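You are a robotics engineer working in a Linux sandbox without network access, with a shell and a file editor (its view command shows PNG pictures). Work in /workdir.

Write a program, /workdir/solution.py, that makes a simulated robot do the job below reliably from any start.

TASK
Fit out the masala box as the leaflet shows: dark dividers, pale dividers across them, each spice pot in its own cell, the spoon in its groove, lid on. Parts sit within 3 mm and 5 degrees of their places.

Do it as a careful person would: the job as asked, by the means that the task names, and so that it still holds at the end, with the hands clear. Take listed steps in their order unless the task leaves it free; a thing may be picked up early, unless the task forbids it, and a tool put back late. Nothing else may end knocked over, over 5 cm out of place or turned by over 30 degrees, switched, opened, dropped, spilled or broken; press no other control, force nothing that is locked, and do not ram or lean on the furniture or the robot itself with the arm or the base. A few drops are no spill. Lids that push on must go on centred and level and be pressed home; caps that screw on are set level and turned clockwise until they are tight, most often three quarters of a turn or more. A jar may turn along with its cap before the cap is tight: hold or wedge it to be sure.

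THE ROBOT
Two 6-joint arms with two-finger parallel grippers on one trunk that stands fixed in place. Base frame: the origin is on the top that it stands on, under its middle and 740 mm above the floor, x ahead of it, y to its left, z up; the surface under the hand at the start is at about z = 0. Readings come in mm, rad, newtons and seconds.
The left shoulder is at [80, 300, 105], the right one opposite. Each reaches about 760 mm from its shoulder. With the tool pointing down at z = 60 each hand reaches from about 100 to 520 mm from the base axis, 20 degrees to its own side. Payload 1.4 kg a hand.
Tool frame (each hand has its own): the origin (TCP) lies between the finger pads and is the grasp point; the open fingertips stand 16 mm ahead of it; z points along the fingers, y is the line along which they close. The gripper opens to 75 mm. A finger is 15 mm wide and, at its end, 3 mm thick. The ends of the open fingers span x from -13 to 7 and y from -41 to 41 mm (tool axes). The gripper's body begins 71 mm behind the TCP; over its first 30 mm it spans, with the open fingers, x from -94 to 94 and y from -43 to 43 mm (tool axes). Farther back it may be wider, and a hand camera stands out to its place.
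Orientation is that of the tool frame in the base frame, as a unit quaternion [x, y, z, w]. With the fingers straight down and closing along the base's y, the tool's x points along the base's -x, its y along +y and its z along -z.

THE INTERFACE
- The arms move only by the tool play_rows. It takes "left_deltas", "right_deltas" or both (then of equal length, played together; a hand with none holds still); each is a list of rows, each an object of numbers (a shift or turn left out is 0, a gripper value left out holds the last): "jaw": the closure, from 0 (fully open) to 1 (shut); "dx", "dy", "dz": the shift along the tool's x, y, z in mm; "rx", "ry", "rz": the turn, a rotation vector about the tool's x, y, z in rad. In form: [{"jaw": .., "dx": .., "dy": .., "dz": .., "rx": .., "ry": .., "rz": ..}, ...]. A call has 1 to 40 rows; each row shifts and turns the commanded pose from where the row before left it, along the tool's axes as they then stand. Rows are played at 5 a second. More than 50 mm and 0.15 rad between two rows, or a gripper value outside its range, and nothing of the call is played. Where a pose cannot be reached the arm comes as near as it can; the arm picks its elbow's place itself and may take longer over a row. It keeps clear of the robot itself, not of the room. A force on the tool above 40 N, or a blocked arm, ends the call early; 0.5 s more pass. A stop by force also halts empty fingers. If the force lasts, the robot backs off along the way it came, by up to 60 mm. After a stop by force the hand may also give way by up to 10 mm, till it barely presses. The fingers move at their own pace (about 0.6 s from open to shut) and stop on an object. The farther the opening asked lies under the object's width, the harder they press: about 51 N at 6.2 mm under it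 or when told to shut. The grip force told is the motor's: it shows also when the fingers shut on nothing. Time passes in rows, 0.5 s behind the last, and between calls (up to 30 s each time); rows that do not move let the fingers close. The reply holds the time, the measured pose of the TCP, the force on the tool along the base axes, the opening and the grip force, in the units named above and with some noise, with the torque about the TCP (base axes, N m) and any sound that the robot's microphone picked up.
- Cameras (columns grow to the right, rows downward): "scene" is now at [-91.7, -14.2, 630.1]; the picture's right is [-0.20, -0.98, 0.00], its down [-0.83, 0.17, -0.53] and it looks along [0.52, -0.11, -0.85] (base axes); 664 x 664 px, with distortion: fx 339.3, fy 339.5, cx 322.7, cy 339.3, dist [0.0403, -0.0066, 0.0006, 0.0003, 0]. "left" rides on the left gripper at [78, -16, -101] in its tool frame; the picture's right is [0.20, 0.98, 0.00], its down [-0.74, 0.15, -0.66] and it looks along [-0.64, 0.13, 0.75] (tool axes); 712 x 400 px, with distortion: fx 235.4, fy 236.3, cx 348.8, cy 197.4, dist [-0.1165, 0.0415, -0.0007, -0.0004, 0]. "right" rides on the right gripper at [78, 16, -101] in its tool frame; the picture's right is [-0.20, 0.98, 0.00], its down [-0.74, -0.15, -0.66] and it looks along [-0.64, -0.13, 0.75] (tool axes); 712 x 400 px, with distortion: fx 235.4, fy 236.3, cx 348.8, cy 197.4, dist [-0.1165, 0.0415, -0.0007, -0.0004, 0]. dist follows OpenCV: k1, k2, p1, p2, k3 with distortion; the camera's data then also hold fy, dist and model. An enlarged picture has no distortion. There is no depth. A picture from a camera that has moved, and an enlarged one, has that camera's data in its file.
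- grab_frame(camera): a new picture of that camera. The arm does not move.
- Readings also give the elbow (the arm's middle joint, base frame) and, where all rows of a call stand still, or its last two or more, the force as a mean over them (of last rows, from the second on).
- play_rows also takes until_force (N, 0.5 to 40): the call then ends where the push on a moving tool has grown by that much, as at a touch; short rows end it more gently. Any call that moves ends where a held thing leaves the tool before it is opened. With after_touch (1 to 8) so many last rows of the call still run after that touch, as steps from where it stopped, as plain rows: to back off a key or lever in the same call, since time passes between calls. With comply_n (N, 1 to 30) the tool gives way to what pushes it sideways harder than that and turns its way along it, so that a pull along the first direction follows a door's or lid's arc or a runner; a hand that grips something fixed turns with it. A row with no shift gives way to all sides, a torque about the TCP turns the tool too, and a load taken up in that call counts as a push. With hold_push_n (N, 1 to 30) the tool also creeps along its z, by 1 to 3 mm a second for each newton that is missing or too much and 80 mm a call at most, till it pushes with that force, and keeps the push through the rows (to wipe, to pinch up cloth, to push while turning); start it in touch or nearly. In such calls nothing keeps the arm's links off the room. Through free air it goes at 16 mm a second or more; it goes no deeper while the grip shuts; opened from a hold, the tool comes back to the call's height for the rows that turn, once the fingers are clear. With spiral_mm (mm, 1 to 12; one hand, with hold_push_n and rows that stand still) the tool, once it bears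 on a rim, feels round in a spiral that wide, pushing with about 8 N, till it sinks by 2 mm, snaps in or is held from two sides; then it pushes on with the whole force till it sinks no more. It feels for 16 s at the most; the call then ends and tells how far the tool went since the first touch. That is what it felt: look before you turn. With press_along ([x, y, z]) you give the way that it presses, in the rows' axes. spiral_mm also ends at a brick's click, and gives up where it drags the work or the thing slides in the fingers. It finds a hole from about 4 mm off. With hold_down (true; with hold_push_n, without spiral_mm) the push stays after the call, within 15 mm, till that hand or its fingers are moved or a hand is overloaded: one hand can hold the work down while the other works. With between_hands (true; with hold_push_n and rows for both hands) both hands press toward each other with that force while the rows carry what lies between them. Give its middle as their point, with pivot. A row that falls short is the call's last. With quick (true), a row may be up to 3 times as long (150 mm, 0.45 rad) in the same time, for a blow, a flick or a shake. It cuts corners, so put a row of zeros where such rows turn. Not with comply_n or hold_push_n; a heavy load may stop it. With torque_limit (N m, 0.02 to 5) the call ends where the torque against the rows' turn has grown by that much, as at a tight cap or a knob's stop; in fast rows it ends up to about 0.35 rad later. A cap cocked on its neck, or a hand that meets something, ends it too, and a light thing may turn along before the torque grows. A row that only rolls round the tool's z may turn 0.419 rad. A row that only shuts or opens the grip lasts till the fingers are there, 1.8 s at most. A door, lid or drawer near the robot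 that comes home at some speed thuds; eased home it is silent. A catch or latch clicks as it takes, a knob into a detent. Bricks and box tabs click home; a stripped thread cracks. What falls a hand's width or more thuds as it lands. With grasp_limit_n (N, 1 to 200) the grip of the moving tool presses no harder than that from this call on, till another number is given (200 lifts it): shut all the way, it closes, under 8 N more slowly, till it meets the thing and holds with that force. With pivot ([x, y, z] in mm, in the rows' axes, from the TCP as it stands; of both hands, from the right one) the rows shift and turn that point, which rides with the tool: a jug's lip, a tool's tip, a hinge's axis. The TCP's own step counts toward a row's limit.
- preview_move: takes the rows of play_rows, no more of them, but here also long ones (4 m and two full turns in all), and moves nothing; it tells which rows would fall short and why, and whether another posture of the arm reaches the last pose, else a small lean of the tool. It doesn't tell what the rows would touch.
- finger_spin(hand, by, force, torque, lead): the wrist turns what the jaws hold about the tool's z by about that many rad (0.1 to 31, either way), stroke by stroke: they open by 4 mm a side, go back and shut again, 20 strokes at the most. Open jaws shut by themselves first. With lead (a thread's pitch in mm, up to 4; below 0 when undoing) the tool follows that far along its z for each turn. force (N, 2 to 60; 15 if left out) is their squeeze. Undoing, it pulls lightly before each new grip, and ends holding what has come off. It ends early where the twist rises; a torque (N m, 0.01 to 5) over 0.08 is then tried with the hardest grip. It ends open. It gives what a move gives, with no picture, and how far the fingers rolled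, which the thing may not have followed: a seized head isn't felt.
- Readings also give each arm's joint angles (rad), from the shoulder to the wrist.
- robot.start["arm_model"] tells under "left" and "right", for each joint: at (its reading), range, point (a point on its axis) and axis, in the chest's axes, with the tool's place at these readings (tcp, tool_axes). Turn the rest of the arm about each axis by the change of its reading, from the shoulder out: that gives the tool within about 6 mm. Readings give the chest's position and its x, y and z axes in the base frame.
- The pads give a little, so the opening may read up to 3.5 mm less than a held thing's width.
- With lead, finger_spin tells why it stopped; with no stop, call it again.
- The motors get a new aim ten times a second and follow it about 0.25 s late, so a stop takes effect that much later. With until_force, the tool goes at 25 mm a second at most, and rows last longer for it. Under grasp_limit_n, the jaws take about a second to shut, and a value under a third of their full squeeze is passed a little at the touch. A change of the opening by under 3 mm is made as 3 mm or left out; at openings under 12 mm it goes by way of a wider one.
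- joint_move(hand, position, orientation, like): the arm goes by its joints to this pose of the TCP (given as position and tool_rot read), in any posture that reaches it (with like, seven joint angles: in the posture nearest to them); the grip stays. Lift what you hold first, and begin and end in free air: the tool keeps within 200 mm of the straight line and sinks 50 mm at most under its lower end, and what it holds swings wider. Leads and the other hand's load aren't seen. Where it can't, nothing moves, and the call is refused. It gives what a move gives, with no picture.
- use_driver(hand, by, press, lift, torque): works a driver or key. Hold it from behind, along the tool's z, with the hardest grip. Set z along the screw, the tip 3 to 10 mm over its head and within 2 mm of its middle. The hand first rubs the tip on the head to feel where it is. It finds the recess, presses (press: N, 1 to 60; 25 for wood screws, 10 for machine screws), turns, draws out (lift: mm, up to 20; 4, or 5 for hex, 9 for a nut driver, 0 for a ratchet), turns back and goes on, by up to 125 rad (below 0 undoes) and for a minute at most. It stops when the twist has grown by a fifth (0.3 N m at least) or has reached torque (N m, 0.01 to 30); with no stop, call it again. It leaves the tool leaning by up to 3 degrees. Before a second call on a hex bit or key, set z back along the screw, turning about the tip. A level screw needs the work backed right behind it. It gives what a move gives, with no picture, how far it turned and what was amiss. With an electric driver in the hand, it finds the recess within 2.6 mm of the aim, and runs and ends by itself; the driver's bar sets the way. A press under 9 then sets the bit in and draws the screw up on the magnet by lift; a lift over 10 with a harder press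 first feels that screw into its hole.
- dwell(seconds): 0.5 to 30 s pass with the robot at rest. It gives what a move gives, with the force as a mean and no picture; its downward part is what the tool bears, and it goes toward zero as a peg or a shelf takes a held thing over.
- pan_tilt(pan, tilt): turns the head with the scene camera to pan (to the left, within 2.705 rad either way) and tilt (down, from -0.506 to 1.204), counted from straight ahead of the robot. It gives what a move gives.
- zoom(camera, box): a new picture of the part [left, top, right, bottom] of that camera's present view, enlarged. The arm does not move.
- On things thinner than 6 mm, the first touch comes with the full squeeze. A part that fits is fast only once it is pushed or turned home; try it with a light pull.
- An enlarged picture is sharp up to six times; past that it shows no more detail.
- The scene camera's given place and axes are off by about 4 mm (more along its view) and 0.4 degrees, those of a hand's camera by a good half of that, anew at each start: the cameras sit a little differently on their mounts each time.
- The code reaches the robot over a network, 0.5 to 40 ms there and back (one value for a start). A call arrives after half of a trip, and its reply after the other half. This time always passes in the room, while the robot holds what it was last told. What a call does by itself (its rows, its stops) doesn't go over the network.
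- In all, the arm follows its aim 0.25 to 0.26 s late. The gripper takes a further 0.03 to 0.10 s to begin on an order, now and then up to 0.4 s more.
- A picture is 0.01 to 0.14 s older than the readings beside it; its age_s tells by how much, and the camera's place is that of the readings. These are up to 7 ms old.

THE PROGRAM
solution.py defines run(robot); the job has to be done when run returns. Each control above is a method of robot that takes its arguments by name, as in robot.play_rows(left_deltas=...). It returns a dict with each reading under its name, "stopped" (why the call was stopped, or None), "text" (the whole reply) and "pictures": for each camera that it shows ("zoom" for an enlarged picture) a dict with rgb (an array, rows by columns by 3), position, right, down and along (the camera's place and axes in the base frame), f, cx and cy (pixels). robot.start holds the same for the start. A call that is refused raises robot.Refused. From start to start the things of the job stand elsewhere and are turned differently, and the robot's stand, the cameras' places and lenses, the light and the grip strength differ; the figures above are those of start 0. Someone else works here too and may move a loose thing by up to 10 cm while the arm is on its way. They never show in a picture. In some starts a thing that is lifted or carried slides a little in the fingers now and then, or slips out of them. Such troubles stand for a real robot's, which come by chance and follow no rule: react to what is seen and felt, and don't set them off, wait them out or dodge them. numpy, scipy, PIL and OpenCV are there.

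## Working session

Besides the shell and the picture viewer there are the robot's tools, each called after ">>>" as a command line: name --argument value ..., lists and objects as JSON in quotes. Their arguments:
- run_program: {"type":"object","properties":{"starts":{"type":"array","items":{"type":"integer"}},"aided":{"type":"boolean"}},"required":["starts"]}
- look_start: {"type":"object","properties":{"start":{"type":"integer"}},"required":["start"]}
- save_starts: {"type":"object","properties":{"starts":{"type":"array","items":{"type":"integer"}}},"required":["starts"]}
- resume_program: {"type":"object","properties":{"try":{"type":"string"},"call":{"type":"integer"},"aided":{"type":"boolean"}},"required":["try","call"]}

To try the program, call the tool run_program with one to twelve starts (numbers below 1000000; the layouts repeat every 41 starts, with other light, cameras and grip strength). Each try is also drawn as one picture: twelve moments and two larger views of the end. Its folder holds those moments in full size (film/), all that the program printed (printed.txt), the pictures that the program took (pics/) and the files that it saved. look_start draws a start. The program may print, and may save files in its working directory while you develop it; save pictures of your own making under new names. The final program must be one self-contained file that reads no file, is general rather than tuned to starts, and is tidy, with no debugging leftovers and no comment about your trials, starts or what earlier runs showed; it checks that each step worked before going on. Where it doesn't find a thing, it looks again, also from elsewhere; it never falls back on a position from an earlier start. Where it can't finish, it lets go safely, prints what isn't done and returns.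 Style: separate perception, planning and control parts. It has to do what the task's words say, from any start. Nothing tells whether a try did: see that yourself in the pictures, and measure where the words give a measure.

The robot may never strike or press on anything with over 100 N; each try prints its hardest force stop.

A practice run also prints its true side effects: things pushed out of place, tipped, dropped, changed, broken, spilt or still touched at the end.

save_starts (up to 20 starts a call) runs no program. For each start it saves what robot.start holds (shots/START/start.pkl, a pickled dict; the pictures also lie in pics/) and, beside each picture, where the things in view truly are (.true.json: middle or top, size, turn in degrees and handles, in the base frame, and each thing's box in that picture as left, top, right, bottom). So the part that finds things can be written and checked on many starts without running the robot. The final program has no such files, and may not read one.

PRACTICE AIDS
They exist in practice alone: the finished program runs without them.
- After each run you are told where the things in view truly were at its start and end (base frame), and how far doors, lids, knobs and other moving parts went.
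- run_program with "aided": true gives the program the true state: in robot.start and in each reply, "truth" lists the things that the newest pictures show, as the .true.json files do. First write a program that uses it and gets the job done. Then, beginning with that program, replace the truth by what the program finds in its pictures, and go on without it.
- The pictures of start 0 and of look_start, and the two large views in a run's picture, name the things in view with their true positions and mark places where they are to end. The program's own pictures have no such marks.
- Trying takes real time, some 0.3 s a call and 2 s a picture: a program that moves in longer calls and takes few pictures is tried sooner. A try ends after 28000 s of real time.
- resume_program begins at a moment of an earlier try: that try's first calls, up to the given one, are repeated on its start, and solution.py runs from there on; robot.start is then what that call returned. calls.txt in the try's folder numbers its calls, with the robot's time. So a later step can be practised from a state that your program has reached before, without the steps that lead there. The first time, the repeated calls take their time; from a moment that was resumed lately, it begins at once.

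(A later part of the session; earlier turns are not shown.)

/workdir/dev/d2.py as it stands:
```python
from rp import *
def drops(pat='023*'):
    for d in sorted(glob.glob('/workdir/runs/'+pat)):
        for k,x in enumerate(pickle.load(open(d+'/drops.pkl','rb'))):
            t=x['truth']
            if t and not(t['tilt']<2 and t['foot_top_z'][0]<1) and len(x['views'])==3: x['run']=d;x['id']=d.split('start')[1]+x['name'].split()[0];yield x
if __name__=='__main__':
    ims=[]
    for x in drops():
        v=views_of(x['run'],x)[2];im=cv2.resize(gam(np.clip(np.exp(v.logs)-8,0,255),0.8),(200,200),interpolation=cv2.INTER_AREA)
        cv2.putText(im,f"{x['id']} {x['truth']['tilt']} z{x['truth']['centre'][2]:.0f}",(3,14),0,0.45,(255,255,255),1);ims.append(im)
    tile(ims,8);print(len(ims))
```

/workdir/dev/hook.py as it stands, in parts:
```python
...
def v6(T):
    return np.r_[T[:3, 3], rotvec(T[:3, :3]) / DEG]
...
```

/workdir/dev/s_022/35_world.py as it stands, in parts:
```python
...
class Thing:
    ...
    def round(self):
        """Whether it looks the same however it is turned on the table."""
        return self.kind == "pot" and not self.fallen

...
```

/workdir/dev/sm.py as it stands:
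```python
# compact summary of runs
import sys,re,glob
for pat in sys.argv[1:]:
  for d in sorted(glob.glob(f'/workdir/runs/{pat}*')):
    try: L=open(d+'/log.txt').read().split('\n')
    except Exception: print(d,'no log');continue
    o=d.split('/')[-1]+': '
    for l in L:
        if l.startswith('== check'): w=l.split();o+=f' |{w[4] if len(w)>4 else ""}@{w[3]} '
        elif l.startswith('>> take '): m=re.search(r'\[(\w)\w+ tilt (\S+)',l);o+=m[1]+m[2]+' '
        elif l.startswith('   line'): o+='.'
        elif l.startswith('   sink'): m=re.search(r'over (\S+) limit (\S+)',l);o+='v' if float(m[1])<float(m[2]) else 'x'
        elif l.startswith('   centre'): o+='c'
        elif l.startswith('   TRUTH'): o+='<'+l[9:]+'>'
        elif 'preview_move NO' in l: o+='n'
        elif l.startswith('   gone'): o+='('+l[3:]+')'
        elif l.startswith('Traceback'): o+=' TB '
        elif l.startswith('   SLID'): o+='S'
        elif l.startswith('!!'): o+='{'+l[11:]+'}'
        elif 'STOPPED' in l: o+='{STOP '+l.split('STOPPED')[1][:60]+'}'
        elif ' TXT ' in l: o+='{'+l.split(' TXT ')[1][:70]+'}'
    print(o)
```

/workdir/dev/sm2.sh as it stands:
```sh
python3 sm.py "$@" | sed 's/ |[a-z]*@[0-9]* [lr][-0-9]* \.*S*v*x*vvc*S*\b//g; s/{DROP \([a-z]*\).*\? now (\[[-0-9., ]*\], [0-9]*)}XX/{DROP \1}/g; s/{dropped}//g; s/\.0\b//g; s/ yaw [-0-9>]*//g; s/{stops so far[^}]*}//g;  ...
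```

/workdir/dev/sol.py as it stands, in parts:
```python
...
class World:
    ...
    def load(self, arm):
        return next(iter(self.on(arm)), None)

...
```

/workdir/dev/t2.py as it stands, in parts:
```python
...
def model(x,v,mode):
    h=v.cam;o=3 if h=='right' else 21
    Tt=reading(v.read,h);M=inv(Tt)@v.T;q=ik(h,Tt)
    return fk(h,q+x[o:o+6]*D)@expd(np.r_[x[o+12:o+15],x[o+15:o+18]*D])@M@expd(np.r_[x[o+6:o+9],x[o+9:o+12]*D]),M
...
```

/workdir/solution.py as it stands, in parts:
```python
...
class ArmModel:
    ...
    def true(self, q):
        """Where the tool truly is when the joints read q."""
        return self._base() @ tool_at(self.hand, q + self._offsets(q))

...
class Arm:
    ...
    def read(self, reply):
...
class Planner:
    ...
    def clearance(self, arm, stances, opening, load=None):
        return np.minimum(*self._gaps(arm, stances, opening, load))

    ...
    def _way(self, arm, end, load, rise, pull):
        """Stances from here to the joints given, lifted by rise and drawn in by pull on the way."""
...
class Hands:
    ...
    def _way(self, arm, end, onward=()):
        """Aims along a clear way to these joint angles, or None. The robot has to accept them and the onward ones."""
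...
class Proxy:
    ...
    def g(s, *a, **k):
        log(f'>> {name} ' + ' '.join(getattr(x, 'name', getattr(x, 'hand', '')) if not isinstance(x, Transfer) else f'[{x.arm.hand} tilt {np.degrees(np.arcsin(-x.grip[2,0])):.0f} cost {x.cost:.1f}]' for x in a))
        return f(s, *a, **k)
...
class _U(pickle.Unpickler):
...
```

```bash
cd /workdir/dev; sh sm2.sh 024_start56 | cut -c1-2600; ls ../runs/024_start56 ../runs/024_start56/film
```

```text
024_start56:  |red@281 l8 {SLIP}{stopped in row 6 (left hand): the held thing left the tool; the commanded pose is now the measured one}l8 {DROP red pot 13/22 now ([438, 310, 55], 0)}l8 ..vvc |black@437 l0 {SLIP}{DROP black pot 15/22 now ([121, 499, 21], 0)}nnnnn{the left arm has no clear way}nnnnn{the left arm has no clear way}nnnnn{the left arm has no clear way}nnnnn{the left arm has no clear way}nnnnn{the left arm has no clear way}nnnnn{the left arm has no clear way} |white@480 nnnnn{the left arm has no clear way}nnnnn{the left arm has no clear way}nnnnn{the left arm has no clear way}nnnnn{the left arm has no clear way}nnnnn{the left arm has no clear way}nnnnn{the left arm has no clear way}nnnnn{the left arm has no clear way} |brown@515 nnnnn{the left arm has no clear way}nnnnn{the left arm has no clear way}nnnnn{the left arm has no clear way}nnnnn{the left arm has no clear way}nnnnn{the left arm has no clear way}nnnnn{the left arm has no clear way}nnnnn{the left arm has no clear way} |orange@550 nnnnn{the left arm has no clear way}nnnnn{the left arm has no clear way}nnnnn{the left arm has no clear way}nnnnn{the left arm has no clear way}nnnnn{the left arm has no clear way}nnnnn{the left arm has no clear way}nnnnn{the left arm has no clear way} |pink@585 nnnnn{the left arm has no clear way}nnnnn{the left arm has no clear way}nnnnn{the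 left arm has no clear way}nnnnn{the left arm has no clear way}nnnnn{the left arm has no clear way}nnnnn{the left arm has no clear way}nnnnn{the left arm has no clear way} |beige@620 nnnnn{the left arm has no clear way}nnnnn{the left arm has no clear way}nnnnn{the left arm has no clear way}nnnnn{the left arm has no clear way}nnnnn{the left arm has no clear way}nnnnn{the left arm has no clear way}nnnnn{the left arm has no clear way}nnnnn{the left arm has no clear way} |black@660 nnnnn{the left arm has no clear way}nnnnn{the left arm has no clear way}nnnnn{the left arm has no clear way}nnnnn{the left arm has no clear way}nnnnn{the left arm has no clear way}nnnnn{the left arm has no clear way}nnnnn{the left arm has no clear way} |white@695 nnnnn{the left arm has no clear way}nnnnn{the left arm has no clear way}nnnnn{the left arm has no clear way}nnnnn{the left arm has no clear way}nnnnn{the left arm has no clear way}nnnnn{the left arm has no clear way}nnnnn{the left arm has no clear way} |brown@730 nnnnn{the left arm has no clear way}nnnnn{the left arm has no clear way}nnnnn{the left arm has no clear way}nnnnn{the left arm has no clear way}nnnnn{the left arm has no clear way}nnnnn{the left arm has no clear way}nnnnn{the left
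../runs/024_start56:
calls.txt
film
film.png
fits.pkl
log.txt
pics
printed.txt
rec.pkl
solution.py
start.pkl
state_1015.bin
state_1050.bin
state_111.bin
state_142.bin
state_199.bin
state_251.bin
state_281.bin
state_400.bin
state_437.bin
state_480.bin
state_515.bin
state_550.bin
state_585.bin
state_620.bin
state_660.bin
state_695.bin
state_72.bin
state_730.bin
state_765.bin
state_800.bin
state_835.bin
state_875.bin
state_910.bin
state_945.bin
state_980.bin

../runs/024_start56/film:
00_0s.png
01_24s.png
02_43s.png
03_78s.png
04_105s.png
05_131s.png
06_188s.png
07_234s.png
08_288s.png
09_326s.png
10_430s.png
11_487s.png
```

```bash
cd /workdir/dev; n=$(grep -n "^== checkpoint call 437" ../runs/024_start56/log.txt | head -1 | cut -d: -f1); sed -n "$((n)),$((n+62))p" ../runs/024_start56/log.txt | grep -v "   fit" | cut -c1-330; python3 - <<'E'
import pickle,numpy as np
np.set_printoptions(precision=2,suppress=True,linewidth=200)
for run,calls in (('024_start56',range(437,456)),('024_start55',range(88,98))):
    R=pickle.load(open(f'/workdir/runs/{run}/rec.pkl','rb'))
    for n,name,k,r in R:
        if n in calls and 'left_joint angles' in r and name not in('zoom','grab_frame'): print(n,name,np.array(r['left_joint angles']),np.array(r['left_position']))
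E
```

```text
== checkpoint call 437 black pot
>> bring black pot 
>> choose black pot 
#438 t=0.0 preview_move ok
#439 t=0.0 preview_move ok
>> take black pot [left tilt 0 cost 1.9]
#440 t=0.0 preview_move ok
#441 t=423.2 play_rows l n=32 jaw=[0.0]  p=[ 57.2 482.   93.9] F=[0.6 0.3 1.7] op=75.1 g=0.0
#442 t=0.0 zoom ['left', [188, 30, 508, 210]]
#443 t=424.7 play_rows l n=3 jaw=[]  p=[ 56.1 483.2  71.9] F=[-1.6  3.6  2.3] op=75.1 g=0.1
#444 t=0.0 zoom ['left', [173, 30, 522, 226]]
>> grasp black pot [left tilt 0 cost 1.9] 
#445 t=426.4 play_rows l n=4 jaw=[]  p=[ 58.3 483.6  49.1] F=[-0.6 -0.1  1.3] op=75.1 g=0.1
#446 t=428.0 play_rows l n=1 jaw=[1.0]  p=[ 57.6 483.6  49.2] F=[0.3 1.2 1.8] op=48.8 g=53.2
#447 t=429.8 play_rows l n=6 jaw=[]  p=[ 57.7 484.5  93.5] F=[ 1.  -1.7 -1.5] op=48.8 g=52.7
>> set_down black pot [left tilt 0 cost 1.9]
#448 t=0.0 preview_move ok
#449 t=432.5 play_rows l n=18 jaw=[0.24]  p=[170.5 511.1 117.3] F=[-0.2 -0.5  0.4] op=0.0 g=40.7 STOPPED stopped in row 8 (left hand): the held thing left the tool; the commanded pose is now the measured one TXT stopped in row 8 (left hand): the held thing left the tool; the commanded pose is now the measured one
   HELD black pot moved [-17.6  51.   67.9] tilt 0 z 21.0
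#450 t=433.3 play_rows l n=1 jaw=[1.0]  p=[170.5 511.  117.3] F=[0.3 0.7 0.2] op=0.0 g=40.8
!! TROUBLE DROP black pot 15/22 held at [172. 502.  71.  -7.   0.] now ([121.0, 499.0, 21.0], 0)
!! TROUBLE dropped
>> back_off 
>> take_stock 
>> park 
#451 t=0.0 preview_move NO left hand would fall short: row 7, 8, 9, 27 (row 7: joint 4 at its end (1 is at the shoulder); short by 45.0 mm and 0.035 rad; another posture of the 
#452 t=0.0 preview_move NO left hand would fall short: row 9 (row 9: joint 4 at its end (1 is at the shoulder); short by 26.0 mm and 0.017 rad; another posture of the arm reache
#453 t=0.0 preview_move NO left hand would fall short: row 7, 8, 9, 10, 11, 12, 13 (row 7: joint 4 at its end (1 is at the shoulder); short by 43.0 mm and 0.035 rad; another pos
#454 t=0.0 preview_move NO left hand would fall short: row 7, 8, 9, 10, 11, 12, 13 (row 7: joint 4 at its end (1 is at the shoulder); short by 33.0 mm and 0.035 rad; another pos
#455 t=0.0 preview_move NO left hand would fall short: row 7, 8, 9, 10, 11, 12, 32 (row 7: joint 4 at its end (1 is at the shoulder); short by 37.0 mm and 0.035 rad; another pos
!! TROUBLE the left arm has no clear way
>> back_off 
>> take_stock 
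>> park 
#456 t=0.0 preview_move NO left hand would fall short: row 7, 8, 9, 27 (row 7: joint 4 at its end (1 is at the shoulder); short by 45.0 mm and 0.035 rad; another posture of the 
#457 t=0.0 preview_move NO left hand would fall short: row 9 (row 9: joint 4 at its end (1 is at the shoulder); short by 26.0 mm and 0.017 rad; another posture of the arm reache
#458 t=0.0 preview_move NO left hand would fall short: row 7, 8, 9, 10, 11, 12, 13 (row 7: joint 4 at its end (1 is at the shoulder); short by 43.0 mm and 0.035 rad; another pos
#459 t=0.0 preview_move NO left hand would fall short: row 7, 8, 9, 10, 11, 12, 13 (row 7: joint 4 at its end (1 is at the shoulder); short by 33.0 mm and 0.035 rad; another pos
#460 t=0.0 preview_move NO left hand would fall short: row 7, 8, 9, 10, 11, 12, 32 (row 7: joint 4 at its end (1 is at the shoulder); short by 37.0 mm and 0.035 rad; another pos
!! TROUBLE the left arm has no clear way
>> back_off 
>> take_stock 
>> park 
#461 t=0.0 preview_move NO left hand would fall short: row 7, 8, 9, 27 (row 7: joint 4 at its end (1 is at the shoulder); short by 45.0 mm and 0.035 rad; another posture of the 
#462 t=0.0 preview_move NO left hand would fall short: row 9 (row 9: joint 4 at its end (1 is at the shoulder); short by 26.0 mm and 0.017 rad; another posture of the arm reache
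#463 t=0.0 preview_move NO left hand would fall short: row 7, 8, 9, 10, 11, 12, 13 (row 7: joint 4 at its end (1 is at the shoulder); short by 43.0 mm and 0.035 rad; another pos
#464 t=0.0 preview_move NO left hand would fall short: row 7, 8, 9, 10, 11, 12, 13 (row 7: joint 4 at its end (1 is at the shoulder); short by 33.0 mm and 0.035 rad; another pos
#465 t=0.0 preview_move NO left hand would fall short: row 7, 8, 9, 10, 11, 12, 32 (row 7: joint 4 at its end (1 is at the shoulder); short by 37.0 mm and 0.035 rad; another pos
!! TROUBLE the left arm has no clear way
>> back_off 
>> take_stock 
>> park 
#466 t=0.0 preview_move NO left hand would fall short: row 7, 8, 9, 27 (row 7: joint 4 at its end (1 is at the shoulder); short by 45.0 mm and 0.035 rad; another posture of the 
#467 t=0.0 preview_move NO left hand would fall short: row 9 (row 9: joint 4 at its end (1 is at the shoulder); short by 26.0 mm and 0.017 rad; another posture of the arm reache
#468 t=0.0 preview_move NO left hand would fall short: row 7, 8, 9, 10, 11, 12, 13 (row 7: joint 4 at its end (1 is at the shoulder); short by 43.0 mm and 0.035 rad; another pos
#469 t=0.0 preview_move NO left hand would fall short: row 7, 8, 9, 10, 11, 12, 13 (row 7: joint 4 at its end (1 is at the shoulder); short by 33.0 mm and 0.035 rad; another pos
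#470 t=0.0 preview_move NO left hand would fall short: row 7, 8, 9, 10, 11, 12, 32 (row 7: joint 4 at its end (1 is at the shoulder); short by 37.0 mm and 0.035 rad; another pos
!! TROUBLE the left arm has no clear way
>> back_off 
441 play_rows [-1.7  -0.2   0.    2.13  1.2   1.56  0.41] [ 57.2 482.   93.9]
443 play_rows [-1.69 -0.2   0.    2.21  1.1   1.57  0.42] [ 56.1 483.2  71.9]
445 play_rows [-1.67 -0.19  0.    2.29  0.99  1.58  0.44] [ 58.3 483.6  49.1]
446 play_rows [-1.67 -0.19  0.    2.29  0.99  1.58  0.44] [ 57.6 483.6  49.2]
447 play_rows [-1.67 -0.22  0.    2.14  1.18  1.58  0.45] [ 57.7 484.5  93.5]
449 play_rows [-1.23 -0.04  0.    1.89  1.26  1.55  0.77] [170.5 511.1 117.3]
450 play_rows [-1.23 -0.04  0.    1.89  1.26  1.55  0.77] [170.5 511.  117.3]
88 play_rows [ 0.69  0.98  0.    0.76  1.04  1.23 -0.73] [463.9 -68.7  33.8]
91 play_rows [ 0.69  0.98  0.    0.76  1.03  1.23 -0.73] [464.2 -68.1  32.9]
92 play_rows [ 0.69  1.11  0.    0.3   1.35  1.23 -0.73] [464.2 -69.4  84.5]
93 joint_move [ 0.69  1.11  0.    0.3   1.35  1.23 -0.73] [464.8 -68.8  81.4]
94 play_rows [ 0.69  1.11  0.    0.31  1.35  1.23 -0.73] [463.7 -68.   82.6]
95 joint_move [ 0.69  1.11  0.    0.31  1.35  1.23 -0.73] [464.1 -68.1  83.6]
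96 play_rows [ 0.69  1.11  0.    0.31  1.36  1.23 -0.73] [463.1 -67.7  84.3]
97 joint_move [ 0.69  1.11  0.    0.3   1.36  1.23 -0.73] [465.3 -66.7  85.4]
```

```bash
cd /workdir/dev; cat d5.py | head -40
```

```text
import sys,pickle,glob,io,time,numpy as np
sys.path.insert(0,'/workdir');import types
S=types.ModuleType('solution');sys.modules['solution']=S;exec(compile(open('/workdir/solution.py').read(),'solution.py','exec'),S.__dict__)
from d2 import drops
def load(run,call):
    u=S._U(io.BytesIO(open(f'{run}/state_{call}.bin','rb').read()));u.robot=None;return u.load()
X=[x for x in drops() if x['name']!='lid' and x['id']!='80pink'];P=pickle.load(open('d3.pkl','rb'))
def one(a):
    x,T=a
    c=np.array(x['truth']['centre']);l=S.lean_of(T)/S.DEG
    if abs(l-x['truth']['tilt'])>8 or np.linalg.norm(S.apply(T,(0,0,21))-c)>16: return x['id']+' no fit'
    J=load(x['run'],x['call']);w=J.world
    for t in w.things:
        t.astray=False
        if t.unknowns:
            p=t.place@S.flat(*w.estimate.values[t.unknowns]);t.stand(p,1)
    b=[t for t in x['all'] if t['name']=='wooden masala box'][0]['centre']
    T=T.copy();T[:3,3]+=c+np.r_[w.box.pose[:2,3]-b[:2],0]-S.apply(T,(0,0,21))
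    t=[t for t in w.things if t.name==x['name']][0];t.stand(T,1,True);t0=time.time()
    try:
        tr=J.planner.next_transfer(t,w.box,S.CELLS[x['name'].split()[0]]);g=t.pose@tr.grip;h=tr.goal@tr.grip
        o=f"{tr.arm.hand} cost {tr.cost:.1f} {'box' if tr.base else 'table'} endwise {tr.endwise} goal lean {S.lean_of(tr.goal)/S.DEG:.0f} hand {180-S.lean_of(g)/S.DEG:.0f}->{180-S.lean_of(h)/S.DEG:.0f}"
    except S.Trouble as e: o='NONE'
    return f"{x['id']} lean {l:.0f} z {c[2]:.0f}: {o} {time.time()-t0:.0f}s"
from multiprocessing import Pool
for r in Pool(2).map(one,list(zip(X,P))): print(r)
```

```bash
cd /workdir/dev; cat > ld.py <<'E'
import sys,pickle,glob,io,time,numpy as np,types
S=types.ModuleType('solution');sys.modules['solution']=S;exec(compile(open('/workdir/solution.py').read(),'solution.py','exec'),S.__dict__)
def load(run,call):
    u=S._U(io.BytesIO(open(f'/workdir/runs/{run}/state_{call}.bin','rb').read()));u.robot=None;return u.load()
np.set_printoptions(precision=2,suppress=True,linewidth=200)
E
cat > w1.py <<'E'
from ld import *
for run,call in (('024_start56',480),('024_start55',104)):
    J=load(run,call);arm=J.arms['left'];P=J.planner;end=arm.park
    print(run,arm.q,arm.park,arm.model.true(end)[:3,3])
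    for rise,pull in ((25, 0), (0, 0), (55, 0), (25, 70), (100, 0), (70, 130), (70, -90), (170, 50), (170, -120)):
        st=P._way(arm,end,None,rise,pull);g=P.clearance(arm,st,60)
        qs=np.array([q for _,q in st])
        print(rise,pull,len(st),'gaps',g[:10].round(0),g.min().round(0),'maxstep',np.abs(np.diff(qs,axis=0)).max().round(2))
    print(np.array([np.r_[q,T[:3,3]] for T,q in P._way(arm,end,None,25,0)])[:9])
E
python3 w1.py
```

```text
024_start56 [ 1.23 -0.04  1.89  1.26 -0.02 -0.77] [ 1.09 -0.52  1.29  0.8   0.    0.  ] [179.83 519.04 498.52]
25 0 20 gaps [ 99. 144. 105. 113. 123. 138. 143. 143. 142. 142.] 99.0 maxstep 0.84
0 0 18 gaps [ 99. 101. 107. 116. 130. 142. 143. 142. 142. 141.] 99.0 maxstep 0.07
55 0 22 gaps [ 99. 143. 142. 110. 119. 130. 142. 143. 143. 142.] 99.0 maxstep 1.06
25 70 20 gaps [ 99. 141. 143. 113. 123. 138. 143. 143. 142. 142.] 97.0 maxstep 1.07
100 0 26 gaps [ 99. 134. 144. 107. 113. 121. 131. 142. 143. 143.] 99.0 maxstep 1.0
70 130 23 gaps [ 99. 128. 144. 109. 117. 127. 141. 143. 143. 142.] 76.0 maxstep 0.99
70 -90 23 gaps [ 99. 144. 104. 109. 117. 127. 141. 143. 143. 142.] 99.0 maxstep 0.81
170 50 31 gaps [ 99. 123. 144. 143. 109. 114. 121. 129. 139. 143.] 99.0 maxstep 1.02
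170 -120 31 gaps [ 99. 136. 142. 105. 109. 114. 121. 129. 139. 143.] 99.0 maxstep 0.8
[[  1.23  -0.04   1.89   1.26  -0.02  -0.77 171.58 502.01 115.92]
 [  1.23   0.02   1.43   1.51  -0.02  -0.76 184.54 537.89 214.92]
 [  1.22  -0.05   1.87   1.25  -0.02  -0.75 174.13 508.87 122.91]
 [  1.22  -0.07   1.85   1.23  -0.01  -0.72 177.   515.97 131.58]
 [  1.21  -0.09   1.82   1.21  -0.01  -0.68 180.68 524.84 143.83]
 [  1.2   -0.12   1.79   1.19  -0.01  -0.64 184.93 534.69 159.84]
 [  1.2   -0.15   1.75   1.16  -0.01  -0.59 189.45 544.7  179.69]
 [  1.19  -0.19   1.71   1.12  -0.01  -0.53 193.9  554.01 203.29]
 [  1.17  -0.22   1.66   1.09  -0.01  -0.48 197.89 561.77 230.37]]
024_start55 [-0.69  1.1   0.3   1.38 -0.34  0.73] [-0.01 -0.52  1.29  0.8   0.    0.  ] [312.87 295.95 509.1 ]
25 0 27 gaps [ 37.  -2.   9.  27.  51.  79.  87.  92.  98. 104.] -2.0 maxstep 0.41
0 0 25 gaps [ 37.  -1.  12.  32.  60.  84.  89.  95. 102. 108.] -1.0 maxstep 0.14
55 0 30 gaps [37. -2.  7. 21. 40. 64. 83. 88. 93. 98.] -2.0 maxstep 0.46
25 70 27 gaps [ 37.  -2.   9.  27.  51.  79.  87.  92.  98. 104.] -2.0 maxstep 0.51
100 0 33 gaps [37. -3.  4. 16. 32. 52. 75. 85. 89. 94.] -3.0 maxstep 0.52
70 130 31 gaps [37. -2.  6. 19. 37. 60. 83. 87. 92. 97.] -2.0 maxstep 0.49
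70 -90 31 gaps [37. -2.  6. 19. 37. 60. 83. 87. 92. 97.] -2.0 maxstep 0.59
170 50 39 gaps [37. -4.  2. 10. 22. 36. 54. 73. 84. 87.] -4.0 maxstep 0.42
170 -120 39 gaps [37. -4.  2. 10. 22. 36. 54. 73. 84. 87.] -4.0 maxstep 0.6
[[ -0.69   1.1    0.3    1.38  -0.34   0.73 459.75 -65.91  89.15]
 [ -0.69   1.09   0.44   1.37  -0.34   0.73 444.45 -51.27  53.53]
 [ -0.68   1.07   0.44   1.37  -0.33   0.72 449.6  -49.16  63.83]
 [ -0.66   1.04   0.44   1.36  -0.33   0.71 457.45 -45.39  80.5 ]
 [ -0.64   0.99   0.44   1.34  -0.32   0.69 467.24 -39.58 103.19]
 [ -0.62   0.94   0.44   1.32  -0.31   0.66 478.   -31.32 131.53]
 [ -0.6    0.88   0.44   1.3   -0.29   0.63 488.66 -20.19 165.08]
 [ -0.57   0.81   0.47   1.27  -0.28   0.6  495.42  -4.26 192.25]
 [ -0.53   0.73   0.52   1.25  -0.26   0.57 500.    14.54 218.58]]
```

```bash
cd /workdir/dev; cat x/drop.py; cat > w2.py <<'E'
from ld import *
J=load('024_start56',480);arm=J.arms['left']
print(arm.aim_sure,S.v6(arm.aim),S.v6(arm.reading))
R=pickle.load(open(f'/workdir/runs/024_start56/rec.pkl','rb'))
for n,name,k,r in R:
    if n in(451,452): print(n,r['text'][:700]);print(np.array([[x[a] for a in ('dx','dy','dz','rx','ry','rz')] for x in k['left_deltas']])[:10])
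E
python3 w2.py
```

```text
# drops loads in travel, to see where they come to lie
import random
_RND = random.Random()
_DROPS = []
_travel0 = Hands.travel
def _travel(s, arm, end, opening=None):
    w = s.planner.world; load = w.load(arm)
    if load is not None and load.kind in ('pot', 'lid') and not getattr(load, 'dropped', 0) and _RND.random() < (CHANCE if load.kind == 'pot' else 1):
        aims = s._way(arm, end)
        if aims and len(aims) > 4:
            load.dropped = 1; k = min(_RND.randint(len(aims) // 3, len(aims) - 3), 30)
            rows = rows_along([arm.aim, *aims[:k + 3]]); rows[k]['jaw'] = 1 - (arm.opening + 8) / 75
            s._take(s.robot.play_rows(**{f'{arm.hand}_deltas': rows})); arm.aim = aims[len(rows) - 1]
            s.jaws(arm, 0)
            key = load.name.split()[0]; t = [t for t in _TRUTH[0] if key in t['name'].split()]
            log(f'!! TROUBLE DROP {load.name} {k}/{len(aims)} held at {xyz(load.pose).round()} now {t and (t[0]["centre"], t[0]["tilt"])}')
            raise Trouble('dropped')
    return _travel0(s, arm, end, opening)
Hands.travel = _travel
CHANCE = 0.4
True [ 443.68  265.4   116.83 -134.44  119.34   -2.23] [ 170.5   511.    117.3  -150.22   96.64   -1.07]
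451 left hand would fall short: row 7, 8, 9, 27 (row 7: joint 4 at its end (1 is at the shoulder); short by 45.0 mm and 0.035 rad; another posture of the arm reaches the last pose)
[[-34.34  24.78 -12.15   0.01  -0.02  -0.03]
 [-35.36  23.49 -11.81   0.01  -0.02  -0.03]
 [-36.32  22.17 -11.43   0.01  -0.02  -0.03]
 [-37.23  20.83 -11.01   0.01  -0.02  -0.03]
 [-38.09  19.47 -10.57   0.01  -0.02  -0.03]
 [-38.89  18.08 -10.1    0.01  -0.02  -0.03]
 [-39.64  16.67  -9.59   0.01  -0.02  -0.03]
 [-40.33  15.24  -9.06   0.01  -0.02  -0.03]
 [-40.97  13.8   -8.5    0.01  -0.02  -0.03]
 [ 11.14  11.21  28.38  -0.03   0.03   0.01]]
452 left hand would fall short: row 9 (row 9: joint 4 at its end (1 is at the shoulder); short by 26.0 mm and 0.017 rad; another posture of the arm reaches the last pose)
[[-30.96  26.75  -1.32   0.    -0.    -0.03]
 [-31.84  25.71  -1.23   0.    -0.    -0.03]
 [-32.68  24.63  -1.14   0.    -0.    -0.03]
 [-33.49  23.53  -1.04   0.    -0.    -0.03]
 [-34.26  22.4   -0.93   0.    -0.    -0.03]
 [-34.99  21.25  -0.82   0.    -0.    -0.03]
 [-35.68  20.07  -0.7    0.    -0.    -0.03]
 [-36.33  18.87  -0.57   0.    -0.    -0.03]
 [-36.94  17.65  -0.45   0.    -0.    -0.03]
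 [ -4.5   -4.74  -6.49   0.03  -0.03   0.03]]
```

```bash
cd /workdir/dev; sh sm2.sh 024_start53 | cut -c1-2200; echo; sh sm2.sh 024_start52 | cut -c1-3000; grep -n "take dark" ../runs/024_start55/log.txt | head -2
```

```text
024_start53:  |red@257 l60 {DROP red pot 3/11 now ([683, 207, 21], 0)}l42 ...vvc |white@391 l52 l8 ......vvc |brown@451 r23 {DROP brown pot 10/22 now ([163, 77, 25], 90)}(gone spoon rest)nnnnnnnnnnnnnnnnnnnnl75 l8 ...xvvc |orange@568 l8 {DROP orange pot 7/13 now ([412, 228, 21], 0)}l8 ..vvcc |spoon@688  |spoon@797  |spoon@906 {not all parts could be brought to their places}

024_start52:  |yellow@257 r0 {right hand out of reach, approached as far as the arm can: row 1 (row }{the right arm fell short}nnnnnnnnnr-10 {DROP yellow pot 15/22 now ([388, -322, 37], 37)}r36 ...vvccc |red@367 r23 {DROP red pot 20/24 now ([391, -262, 37], 145)}{no arm can bring the red pot to its place}{no arm can bring the red pot to its place}{no arm can bring the red pot to its place}{no arm can bring the red pot to its place}{no arm can bring the red pot to its place}{no arm can bring the red pot to its place} |green@464 r0 {DROP green pot 19/28 now ([339, -381, 25], 90)}r-74 r0 ..vvc |black@562 r0 {DROP black pot 14/20 now ([366, -112, 29], 73)}{no arm can bring the black pot to its place}l-43 r0 ..vvc |white@672 {no arm can bring the white pot to its place}{no arm can bring the white pot to its place}{no arm can bring the white pot to its place}{no arm can bring the white pot to its place}{no arm can bring the white pot to its place}{no arm can bring the white pot to its place}{no arm can bring the white pot to its place} |brown@735 r0 <little wooden spice spoon [217, -263, 16] -> [211, -381, 4] tilt 177>{DROP brown pot 6/17 now ([231, -182, 21], 0)}(gone spoon rest)r8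 ..vvccc |pink@841 l36 {DROP pink pot 8/16 now ([423, 62, 21], 0)}r23 ..vvc |red@947 {no arm can bring the red pot to its place}{no arm can bring the red pot to its place}{no arm can bring the red pot to its place}{no arm can bring the red pot to its place}{no arm can bring the red pot to its place}{no arm can bring the red pot to its place}{no arm can bring the red pot to its place} |white@1001 {no arm can bring the white pot to its place}{no arm can bring the white pot to its place}{no arm can bring the white pot to its place}{no arm can bring the white pot to its place}{no arm can bring the white pot to its place}{no arm can bring the white pot to its place}{no arm can bring the white pot to its place}S |red@1065 {no arm can bring the red pot to its place}{no arm can bring the red pot to its place}{no arm can bring the red pot to its place}{no arm can bring the red pot to its place}{no arm can bring the red pot to its place}{no arm can bring the red pot to its place}{no arm can bring the red pot to its place} |white@1128 {no arm can bring the white pot to its place}{no arm can bring the white pot to its place}{no arm can bring the white pot to its place}{no arm can bring the white pot to its place}{no arm can bring the white pot to its place}{no arm can bring the white pot to its place}{no arm can bring the white pot to its place}S{not all parts could be brought to their places}
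92:>> take dark divider [left tilt 30 cost 3.8]
```

```bash
cd /workdir/dev; cat s/50_eyes.py
```

```text
# ======================================================================================
# Perception: the cameras at work
# ======================================================================================

class SceneCamera:
    """The camera on the head. Its unknowns tell how far its given pose is off."""

    name, arm, play = "scene", None, spread(0.3, 0.02)

    def __init__(self, picture, estimate):
        self.lens, self.given, self.estimate = Lens(picture), camera_pose(picture), estimate
        self.unknowns = estimate.add(np.r_[3, 3, 5, np.full(3, 0.3 * DEG)])

    @property
    def pose(self):
        return self.given @ twist(self.estimate.values[self.unknowns])


class HandCamera:
    """The camera on a hand. Its unknowns are those of the arm; its play is what they cannot explain."""

    play = spread(1.2, 0.2)

    def __init__(self, picture, arm):
        self.name, self.arm, self.unknowns = arm.hand, arm, arm.model.unknowns
        self.lens, self.mount = Lens(picture), inv(arm.reading) @ camera_pose(picture)

    @property
    def pose(self):
        return self.arm.pose @ self.mount


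class FingerOutline:
    """The open fingers' silhouette as their own camera sees it, in the tool's frame."""

    CORNERS = np.array([(-39.0, 0.8, -29.4), (-3.15, -1.4, 10.2), (7.0, -0.65, 12.6), (8.8, 1.5, 12.7),
                        (8.9, 6.3, -14.6), (9.15, 17.3, -41.5)])

    def __init__(self, opening):
        points, tangents = [], []
        for a, b, count in zip(self.CORNERS, self.CORNERS[1:], (32, 6, 2, 20, 24)):
            for side in (np.array([1, 1, 1]), np.array([1, -1, 1])):
                points.append((a + np.linspace(0.12, 0.88, count)[:, None] * (b - a) + (0, opening / 2, 0)) * side)
                tangents.append(np.tile((b - a) * side, (count, 1)))
        self.points, self.tangents = np.vstack(points), np.vstack(tangents)

    def outline(self, eye):
        return self.points, self.tangents

    def hides(self, eye, points, skin):
        return np.zeros(len(points), bool)


def cover_ball(view, centre, radius):
    way = centre - view.camera[:3, 3]
    across = np.cross(way, (0.01, 0.02, 1))
    across /= np.linalg.norm(across)
    view.cover(centre + circle(radius, 0, 12)[:, :2] @ (across, np.cross(way, across) / np.linalg.norm(way)), 1)


class Eyes:
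    """Takes pictures and keeps the world's things, and the arms' models, in step with them."""

    # The least score at which each kind of thing counts as seen where nothing was known of it.
    ENOUGH = {"leaflet": 0.7, "box": 0.56, "lid": 0.58, "rack": 0.55, "rest": 0.5, "pot": 0.55,
              "spoon": 0.45, "dark": 0.5, "pale": 0.5}
    # By how much a fit has to be better before a part counts as having left the pose that it should have.
    CLEARLY = {"lid": 0.06, "pot": 0.05, "spoon": 0.13, "dark": 0.08, "pale": 0.08}
    # Turns of a thing that its pattern on the map leaves open.
    LOOKALIKES = {"box": (0, 90, 180, 270), "rest": (0, 180)}
    # Ever wider searches round a known place: beside it, in height, in lean, and by how much ENOUGH is eased.
    WIDENINGS = ((0.5, 0.3, 0.1, 0.2), (5, 3, 0.7, 0.14), (13, 6, 1.5, 0.05))

    def __init__(self, robot, arms, world):
        self.robot, self.arms, self.world, self.estimate = robot, arms, world, world.estimate
        picture = robot.start["pictures"]["scene"]
        self.scene = SceneCamera(picture, self.estimate)
        self.head = self.home = tuple(robot.start["head pan, tilt"])
        self.table_chroma = None
        self.table_chroma, self.brightness = table_colour(self._view(self.scene, picture))
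        world.widen_table(TopView(self._view(self.scene, picture), 0, self.brightness).table_points())

    # ---- pictures ----

    def _view(self, camera, picture):
        if camera is self.scene:
            camera.given = camera_pose(picture)
        view = View(picture, camera, self.table_chroma)
        for arm in self.arms.values():
            tool, fingers = arm.pose, finger_points(arm.opening)
            for side in (-1, 1):
                view.cover(apply(tool, fingers[fingers[:, 1] * side > 0]), view.lens.f[0] / 120)
            if arm is camera.arm:
                view.cover(apply(tool, grid((-94, -40, 20), (-50, 0, 50), (-56, -100))))
                continue
            body = body_balls(arm.hand)
            balls = [*np.c_[apply(tool, body[:, :3]), body[:, 3]], *arm_balls(arm.hand, arm.q),
                     *((*BASES[arm.hand][:2], z, 48) for z in (40, 100))]
            for *centre, radius in balls:
                cover_ball(view, np.array(centre), radius)
        return view

    def turn_head(self, pan=0.0):
        """Turns the head to this angle from where it first looked."""
        head = (self.home[0] + pan, self.home[1])
        if head != self.head:
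            self.robot.pan_tilt(pan=head[0], tilt=head[1])
            self.head = head
            self.estimate.loosen(self.scene.unknowns, np.r_[np.ones(3), np.full(3, 0.1 * DEG)])

    def picture(self, camera):
        return self._view(camera, self.robot.grab_frame(camera=camera.name)["pictures"][camera.name])

    def close_up(self, camera, points, most=6.0):
        """An enlarged picture of the region round these points."""
        lens = camera.lens
        pixels = np.clip(lens.pixels(apply(inv(camera.pose), points)), 0, lens.size - 1)
        low, high = pixels.min(0), pixels.max(0)
        size = lens.size * np.clip(((high - low + 8) / lens.size).max(), 1 / most, 0.99)
        corner = np.clip((low + high - size) / 2, 0, lens.size - 1 - size)
        box = [int(value) for value in (*corner, *(corner + size))]
        return self._view(camera, self.robot.zoom(camera=camera.name, box=box)["pictures"]["zoom"])

    def look(self, camera, thing):
        """A picture of a thing, enlarged if the thing is small or far."""
        if camera is self.scene or thing.kind in ("pot", "rest", "spoon"):
            return self.close_up(camera, self._extent(thing, thing.pose, 20))
        return self.picture(camera)

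    def _extent(self, thing, at, margin):
        corners = np.vstack([apply(T, shape.corners) for shape, T in self.world.group(thing)])
        return apply(at, grid(*zip(corners.min(0) - (margin, margin, 0), corners.max(0) + (margin, margin, 0))))

    def shown(self, view, thing):
        """The share of a thing's outline that nothing else should hide in this view."""
        points = apply(thing.pose, thing.shape.points[::7])
        hidden = hidden_by(self.world.around(thing), view.camera[:3, 3], points)
        return np.mean(view.open_at(view.project(points)) & ~hidden)

    # ---- from fits to the estimate ----

    def _play(self, camera, at):
        carry = adjoint(inv(at) @ camera.pose)
        return carry @ camera.play @ carry.T

    def _doubt(self, camera, thing=None, at=None):
        """The covariance of the pose at which a camera should see a thing, or else a fixed pose."""
        if thing is None:
            return self.estimate.doubt(lambda: inv(camera.pose) @ at, camera.unknowns) + self._play(camera, at)
        return (self.estimate.doubt(lambda: inv(camera.pose) @ thing.pose, camera.unknowns + thing.unknowns)
                + self._play(camera, thing.pose))

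    def _learn(self, view, thing, fit, slop=0.0):
        """Takes in a fit of a thing that stands on the table. Returns its pose as the camera sees it then."""
        camera, seen = view.source, inv(view.camera) @ fit.pose
        along_sight = np.r_[inv(seen)[:3, 3], 0, 0, 0] * 0.6 / thing.radius
        noise = (fit.noise + self._play(camera, fit.pose) + np.outer(along_sight, along_sight)
                 + spread(slop, (0.5, 0.5, 30) if thing.kind == "pot" else 0.05 + 0.2 * slop))
        sighting = (lambda: inv(camera.pose) @ thing.pose, camera.unknowns + thing.unknowns, seen, noise)
        if self.estimate.surprise(*sighting) > 25:
            thing.nudged(20)
        self.estimate.learn(*sighting)
        view.camera = camera.pose
        return view.camera @ seen

    def _seen(self, fit, thing, least=60, ease=0.0):
        return fit.score >= self.ENOUGH[thing.kind] - ease and fit.count >= least

    # ---- calibration ----

    def calibrate_mount(self, camera):
        """Finds how a camera sits on its hand from where the open fingers show. Returns whether that worked."""
        arm = camera.arm
        fingers, carry = FingerOutline(arm.opening), adjoint(camera.mount)
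        views = [self.picture(camera), self.close_up(camera, apply(arm.pose, fingers.points))]
        for view in views:
            view.covered[:] = 0
        fit = Fit(views, alone(fingers), arm.pose, carry @ spread((2, 2, 3.5), 0.25) @ carry.T, starts=300)
        if fit.score > 0.6:
            camera.mount = inv(fit.pose) @ camera.pose
        return fit.score > 0.6

    def calibrate_arm(self, camera):
        """Teaches an arm's model from one view of all that stands on the table. Returns whether that worked."""
        box, leaflet, view = self.world.box, self.world.leaflet, self.picture(camera)
        parts = [(shape, inv(box.pose) @ T) for shape, T in self.world.around(leaflet)]
        others = [(leaflet.shape, leaflet.pose)] if leaflet.known else []
        fit = Fit([view], parts, box.pose, self._doubt(camera, box), others, starts=400)
        if fit.score < 0.5 or fit.count < 300:
            return False
        self._learn(view, box, fit, slop=0.5)
        return True

    # ---- searching ----

    def survey(self, view):
        """Looks in one view for all that stands on the table and is not known."""
        brightness = self._table_brightness(view)
        if view.source is self.scene:
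            self.world.widen_table(TopView(view, 0, brightness).table_points())
        for thing in (self.world.box, self.world.leaflet, self.world.lid, self.world.rack, self.world.rest):
            self._search_haunts(view, thing)
            if not thing.known:
                self._search(view, thing, brightness)
                view.camera = view.source.pose
        if any(pot.place is None for pot in self.world.pots.values()):
            self._search_pots(view, brightness)
        for thing in self.world.things:
            self._search_haunts(view, thing)
            if thing.kind in ("pot", "lid") and not thing.known and thing.last_seen is not None:
                self._search_astray(view, thing, brightness)

    def _table_brightness(self, view):
        bare = (view.foreign < 0.05) & (view.covered == 0)
        return np.median(view.logs[bare, 1]) if bare.sum() > 2000 else self.brightness

    def _unexplained(self, top):
        """Where on a map there is room for something that is not known yet."""
        points = top.points.reshape(-1, 3)
        free = self.world.inside_table(points) > 0
        for shape, T in self.world.around():
            local = apply(inv(T), points[free])
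            outside = np.maximum(shape.bounds[0] - local, local - shape.bounds[1])[:, :2].max(1)
            free[free] = outside > (-20 if shape is LEAFLET else 5)
        return free.reshape(top.open.shape)

    def _search(self, view, thing, brightness):
        camera, (height, pattern) = view.source, pattern_of(thing, self.world)
        top = TopView(view, height, brightness)
        upright = pose(ry(LEAFLET_LEAN if thing.kind == "leaflet" else 0))
        places = top.places(pattern, self._unexplained(top))
        if thing.last_seen is not None and view.open_at(view.project(thing.last_seen[:3, 3])):
            places.insert(0, grounded(thing.last_seen))
        for place in places:
            near = view if thing.kind == "leaflet" else self.close_up(camera, self._extent(thing, place, 25))
            guesses = [place @ flat(0, 0, turn * DEG) @ upright for turn in self.LOOKALIKES.get(thing.kind, (0,))]
            fit = max((Fit([near], self.world.group(thing), guess,
                           spread((7, 7, 1), (0.2, 0.2, 3.5)) + self._doubt(camera, at=guess), self.world.around(thing))
                       for guess in guesses), key=lambda fit: fit.score)
            if self._seen(fit, thing, 150) and not self.world.taken(thing, grounded(fit.pose)):
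                if thing.kind == "leaflet":
                    thing.put(None, grounded(fit.pose @ inv(upright)) @ upright)
                else:
                    thing.stand(grounded(fit.pose), 30)
                    self._learn(near, thing, fit)
                return

    def _search_pots(self, view, brightness):
        camera, pots = view.source, self.world.pots
        top = TopView(view, POT_HEIGHT, brightness)
        top.open &= ~hidden_by(self.world.around(), view.camera[:3, 3], top.points.reshape(-1, 3)).reshape(top.open.shape)
        found = []
        for place in top.discs(self._unexplained(top), sum(not pot.known for pot in pots.values()) + 5):
            if not all(pot.known for pot in pots.values()) and all(apart(place, other) > 45 for other in found):
                near = self.close_up(camera, apply(place, grid((-50, 50), (-50, 50), (0, POT_HEIGHT))), 5)
                cov = spread((4, 4, 1), (0.2, 0.2, 0.01)) + self._doubt(camera, at=place)
                fit = Fit([near], alone(POT), place, cov, self.world.around())
                colour = band_colour(near, fit.pose, self.world.around())
                if fit.score >= self.ENOUGH["pot"] and fit.count > 80 and colour is not None:
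                    found.append(fit.pose)
                    pot = pots.get(colour_name(colour))
                    if pot is not None and not pot.known:
                        pot.stand(grounded(fit.pose), 30)
                        self._learn(near, pot, fit)

    def _search_haunts(self, view, thing):
        """Looks for a lost part where it has lain before or was about to be put."""
        for base, place in reversed(thing.haunts):
            if thing.place is None and base.known and self.shown(view, base) > 0.5:
                near = self.look(view.source, base)
                at = self.locate(near, base)
                seen = None if at is None else self.in_base(near, thing, at @ place)
                if seen is not None:
                    thing.put(base, inv(at) @ seen)

    def _search_astray(self, view, thing, brightness):
        """Looks round where a pot or the lid was last seen for it to lie any way, on anything."""
        others, leaflet, eye = self.world.around(), self.world.leaflet, view.camera[:3, 3]
        if thing.kind == "lid":
            colour, size, height, room = KNOB_COLOUR, 5, 80, 170
        else:
            colour, size, height, room = POT_COLOURS[thing.name.split()[0]], 12, 35, 50
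        top = TopView(view, height, brightness)
        weights = np.exp(-0.5 * (np.linalg.norm((top.points - thing.last_seen[:3, 3])[..., :2], axis=-1) / 200) ** 2)
        weights *= np.where(self._unexplained(top), 1.0, 0.6)
        if leaflet.known:
            behind = eye + 2 * (top.points.reshape(-1, 3) - eye)
            weights *= np.where(hidden_by([(leaflet.shape, leaflet.pose)], eye, behind), 0.3, 1.0).reshape(weights.shape)
        for point in top.patches(colour, self.table_chroma, size, weights, 3):
            near = self.close_up(view.source, point + grid((-room, room), (-room, room), (-25, 25)), 5)
            fit = fit_any_way(near, thing, [point] if thing.kind == "lid" else [view.slid(point, z) for z in (26, 56)], others)
            middle = apply(fit.pose, thing.shape.bounds.mean(0))
            apart_from_all = all(shape.distance(apply(inv(T), middle[None]))[0] > 5 for shape, T in others)
            log(f'   astray {thing.name} {fit.score:.2f} {fit.count} {middle} lean {lean_of(fit.pose) / DEG:.0f} {apart_from_all} truth {[(t["centre"], t["tilt"]) for t in truth(thing.name.split()[0])]}')
            if fit.score > 0.6 and fit.count > 100 and apart_from_all:
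                thing.stand(fit.pose, 15, astray=True)
                self._learn(near, thing, fit)
                return

    # ---- measuring what is known ----

    def locate(self, view, thing):
        """The pose at which a camera sees a thing that stands on the table, or None.

        It is off by what the arm's model is off, so the hand reaches it all the better.
        """
        parts, others = self.world.group(thing), self.world.around(thing)
        if thing.kind == "rack":  # its dividers lean this way or that
            parts, others = parts[:1], others + [(shape, thing.pose @ T) for shape, T in parts[1:]]
        doubt, best = self._doubt(view.source, thing), None
        for beside, height, lean, ease in self.WIDENINGS:
            turn = 0.01 if thing.kind == "pot" else beside / thing.radius / DEG
            wider = spread((beside, beside, height), (lean, lean, turn))
            fit = Fit([view], parts, thing.pose, doubt + wider, others, int(120 + 30 * beside))
            neighbour = any(shape is thing.shape and np.linalg.norm((T - fit.pose)[:3, 3]) < 20 for shape, T in others)
            if self._seen(fit, thing, ease=ease) and not neighbour and (best is None or fit.score > best.score + 0.03):
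                best = fit
            if best is not None and (best.score > max(self.ENOUGH[thing.kind], thing.score - 0.04) or beside > 1):
                thing.score = best.score
                return self._learn(view, thing, best)
        return None

    def _either(self, views, thing, guess, narrow, wide):
        """Fits a single part twice. Returns the narrow fit, and the wide one if that is clearly better, else None."""
        fit, wider = (Fit(views, alone(thing.shape), guess, cov, self.world.around(thing), starts)
                      for cov, starts in ((narrow, 60), (narrow + wide, 250)))
        better = wider.score * min(1.0, wider.count / max(fit.count, 1)) ** 0.5 > fit.score + self.CLEARLY[thing.kind]
        if better: log(f'   SLID {v6(inv(fit.pose) @ wider.pose)}')
        return fit, (wider if better else None)

    def in_base(self, view, thing, guess):
        """The pose of a part that should lie in or on another at this guess, or None."""
        if thing.kind in SLOTS:
            fit = Fit([view], alone(thing.shape), guess, spread((0.6, 0.6, 0.5), (1.5, 0.3, 0.3)), self.world.around(thing))
            return guess if self._seen(fit, thing, 30) else None
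        if thing.kind != "lid" and view.source is not self.scene:
            view = self.close_up(view.source, self._extent(thing, guess, 5))
        spin = 0.01 if thing.kind == "pot" else 1.0
        fit, wider = self._either([view], thing, guess, spread((1.5, 1.5, 0.2), (0.2, 0.2, spin)),
                                  spread((2, 2, 5), (4, 4, 2 * spin)))
        if wider and change(guess, wider.pose)[2] > -1:  # nothing lies lower than its place
            fit = wider
        return fit.pose if self._seen(fit, thing, 30, 0.1 * (thing.kind == "lid")) else None

    def in_hand(self, view, thing):
        """Finds how a thing sits between the fingers, also if it has slid there. Returns whether it shows."""
        arm, carry = thing.base, adjoint(inv(thing.gripped) @ shift(z=9))
        spin = spread(0, (0, 0, 1.0 if thing.kind == "lid" else 0.0))
        slide = carry @ spread((5, 0.01, 5), (0.01, 7, 0.01)) @ carry.T + 16 * spin
        guess, firm = arm.pose @ thing.gripped, spread((1.0, 0.4, 1.0), (0.7, 1.0, 0.5))
        if thing.kind in SLOTS:
            ends = apply(thing.pose, thing.shape.corners)
            near_end = ends[apply(inv(arm.pose), ends)[:, 0] > 0]
            view = self.close_up(arm.camera, np.vstack([near_end, apply(arm.pose, grid((0, 75), (-12, 12), (-10, 10)))]))
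            firm = spread((0.5, 0.35, 0.4), 0.5)
        elif thing.kind == "lid":
            guess = thing.pose
        else:
            view = self.close_up(arm.camera, self._extent(thing, thing.pose, 3))
        fit, slid = self._either([view], thing, guess, carry @ firm @ carry.T + spin, slide)
        if not self._seen(slid or fit, thing, 30):
            return False
        thing.put(arm, inv(arm.pose) @ (slid or fit).pose)
        if slid:
            thing.gripped = thing.place
        return True
```

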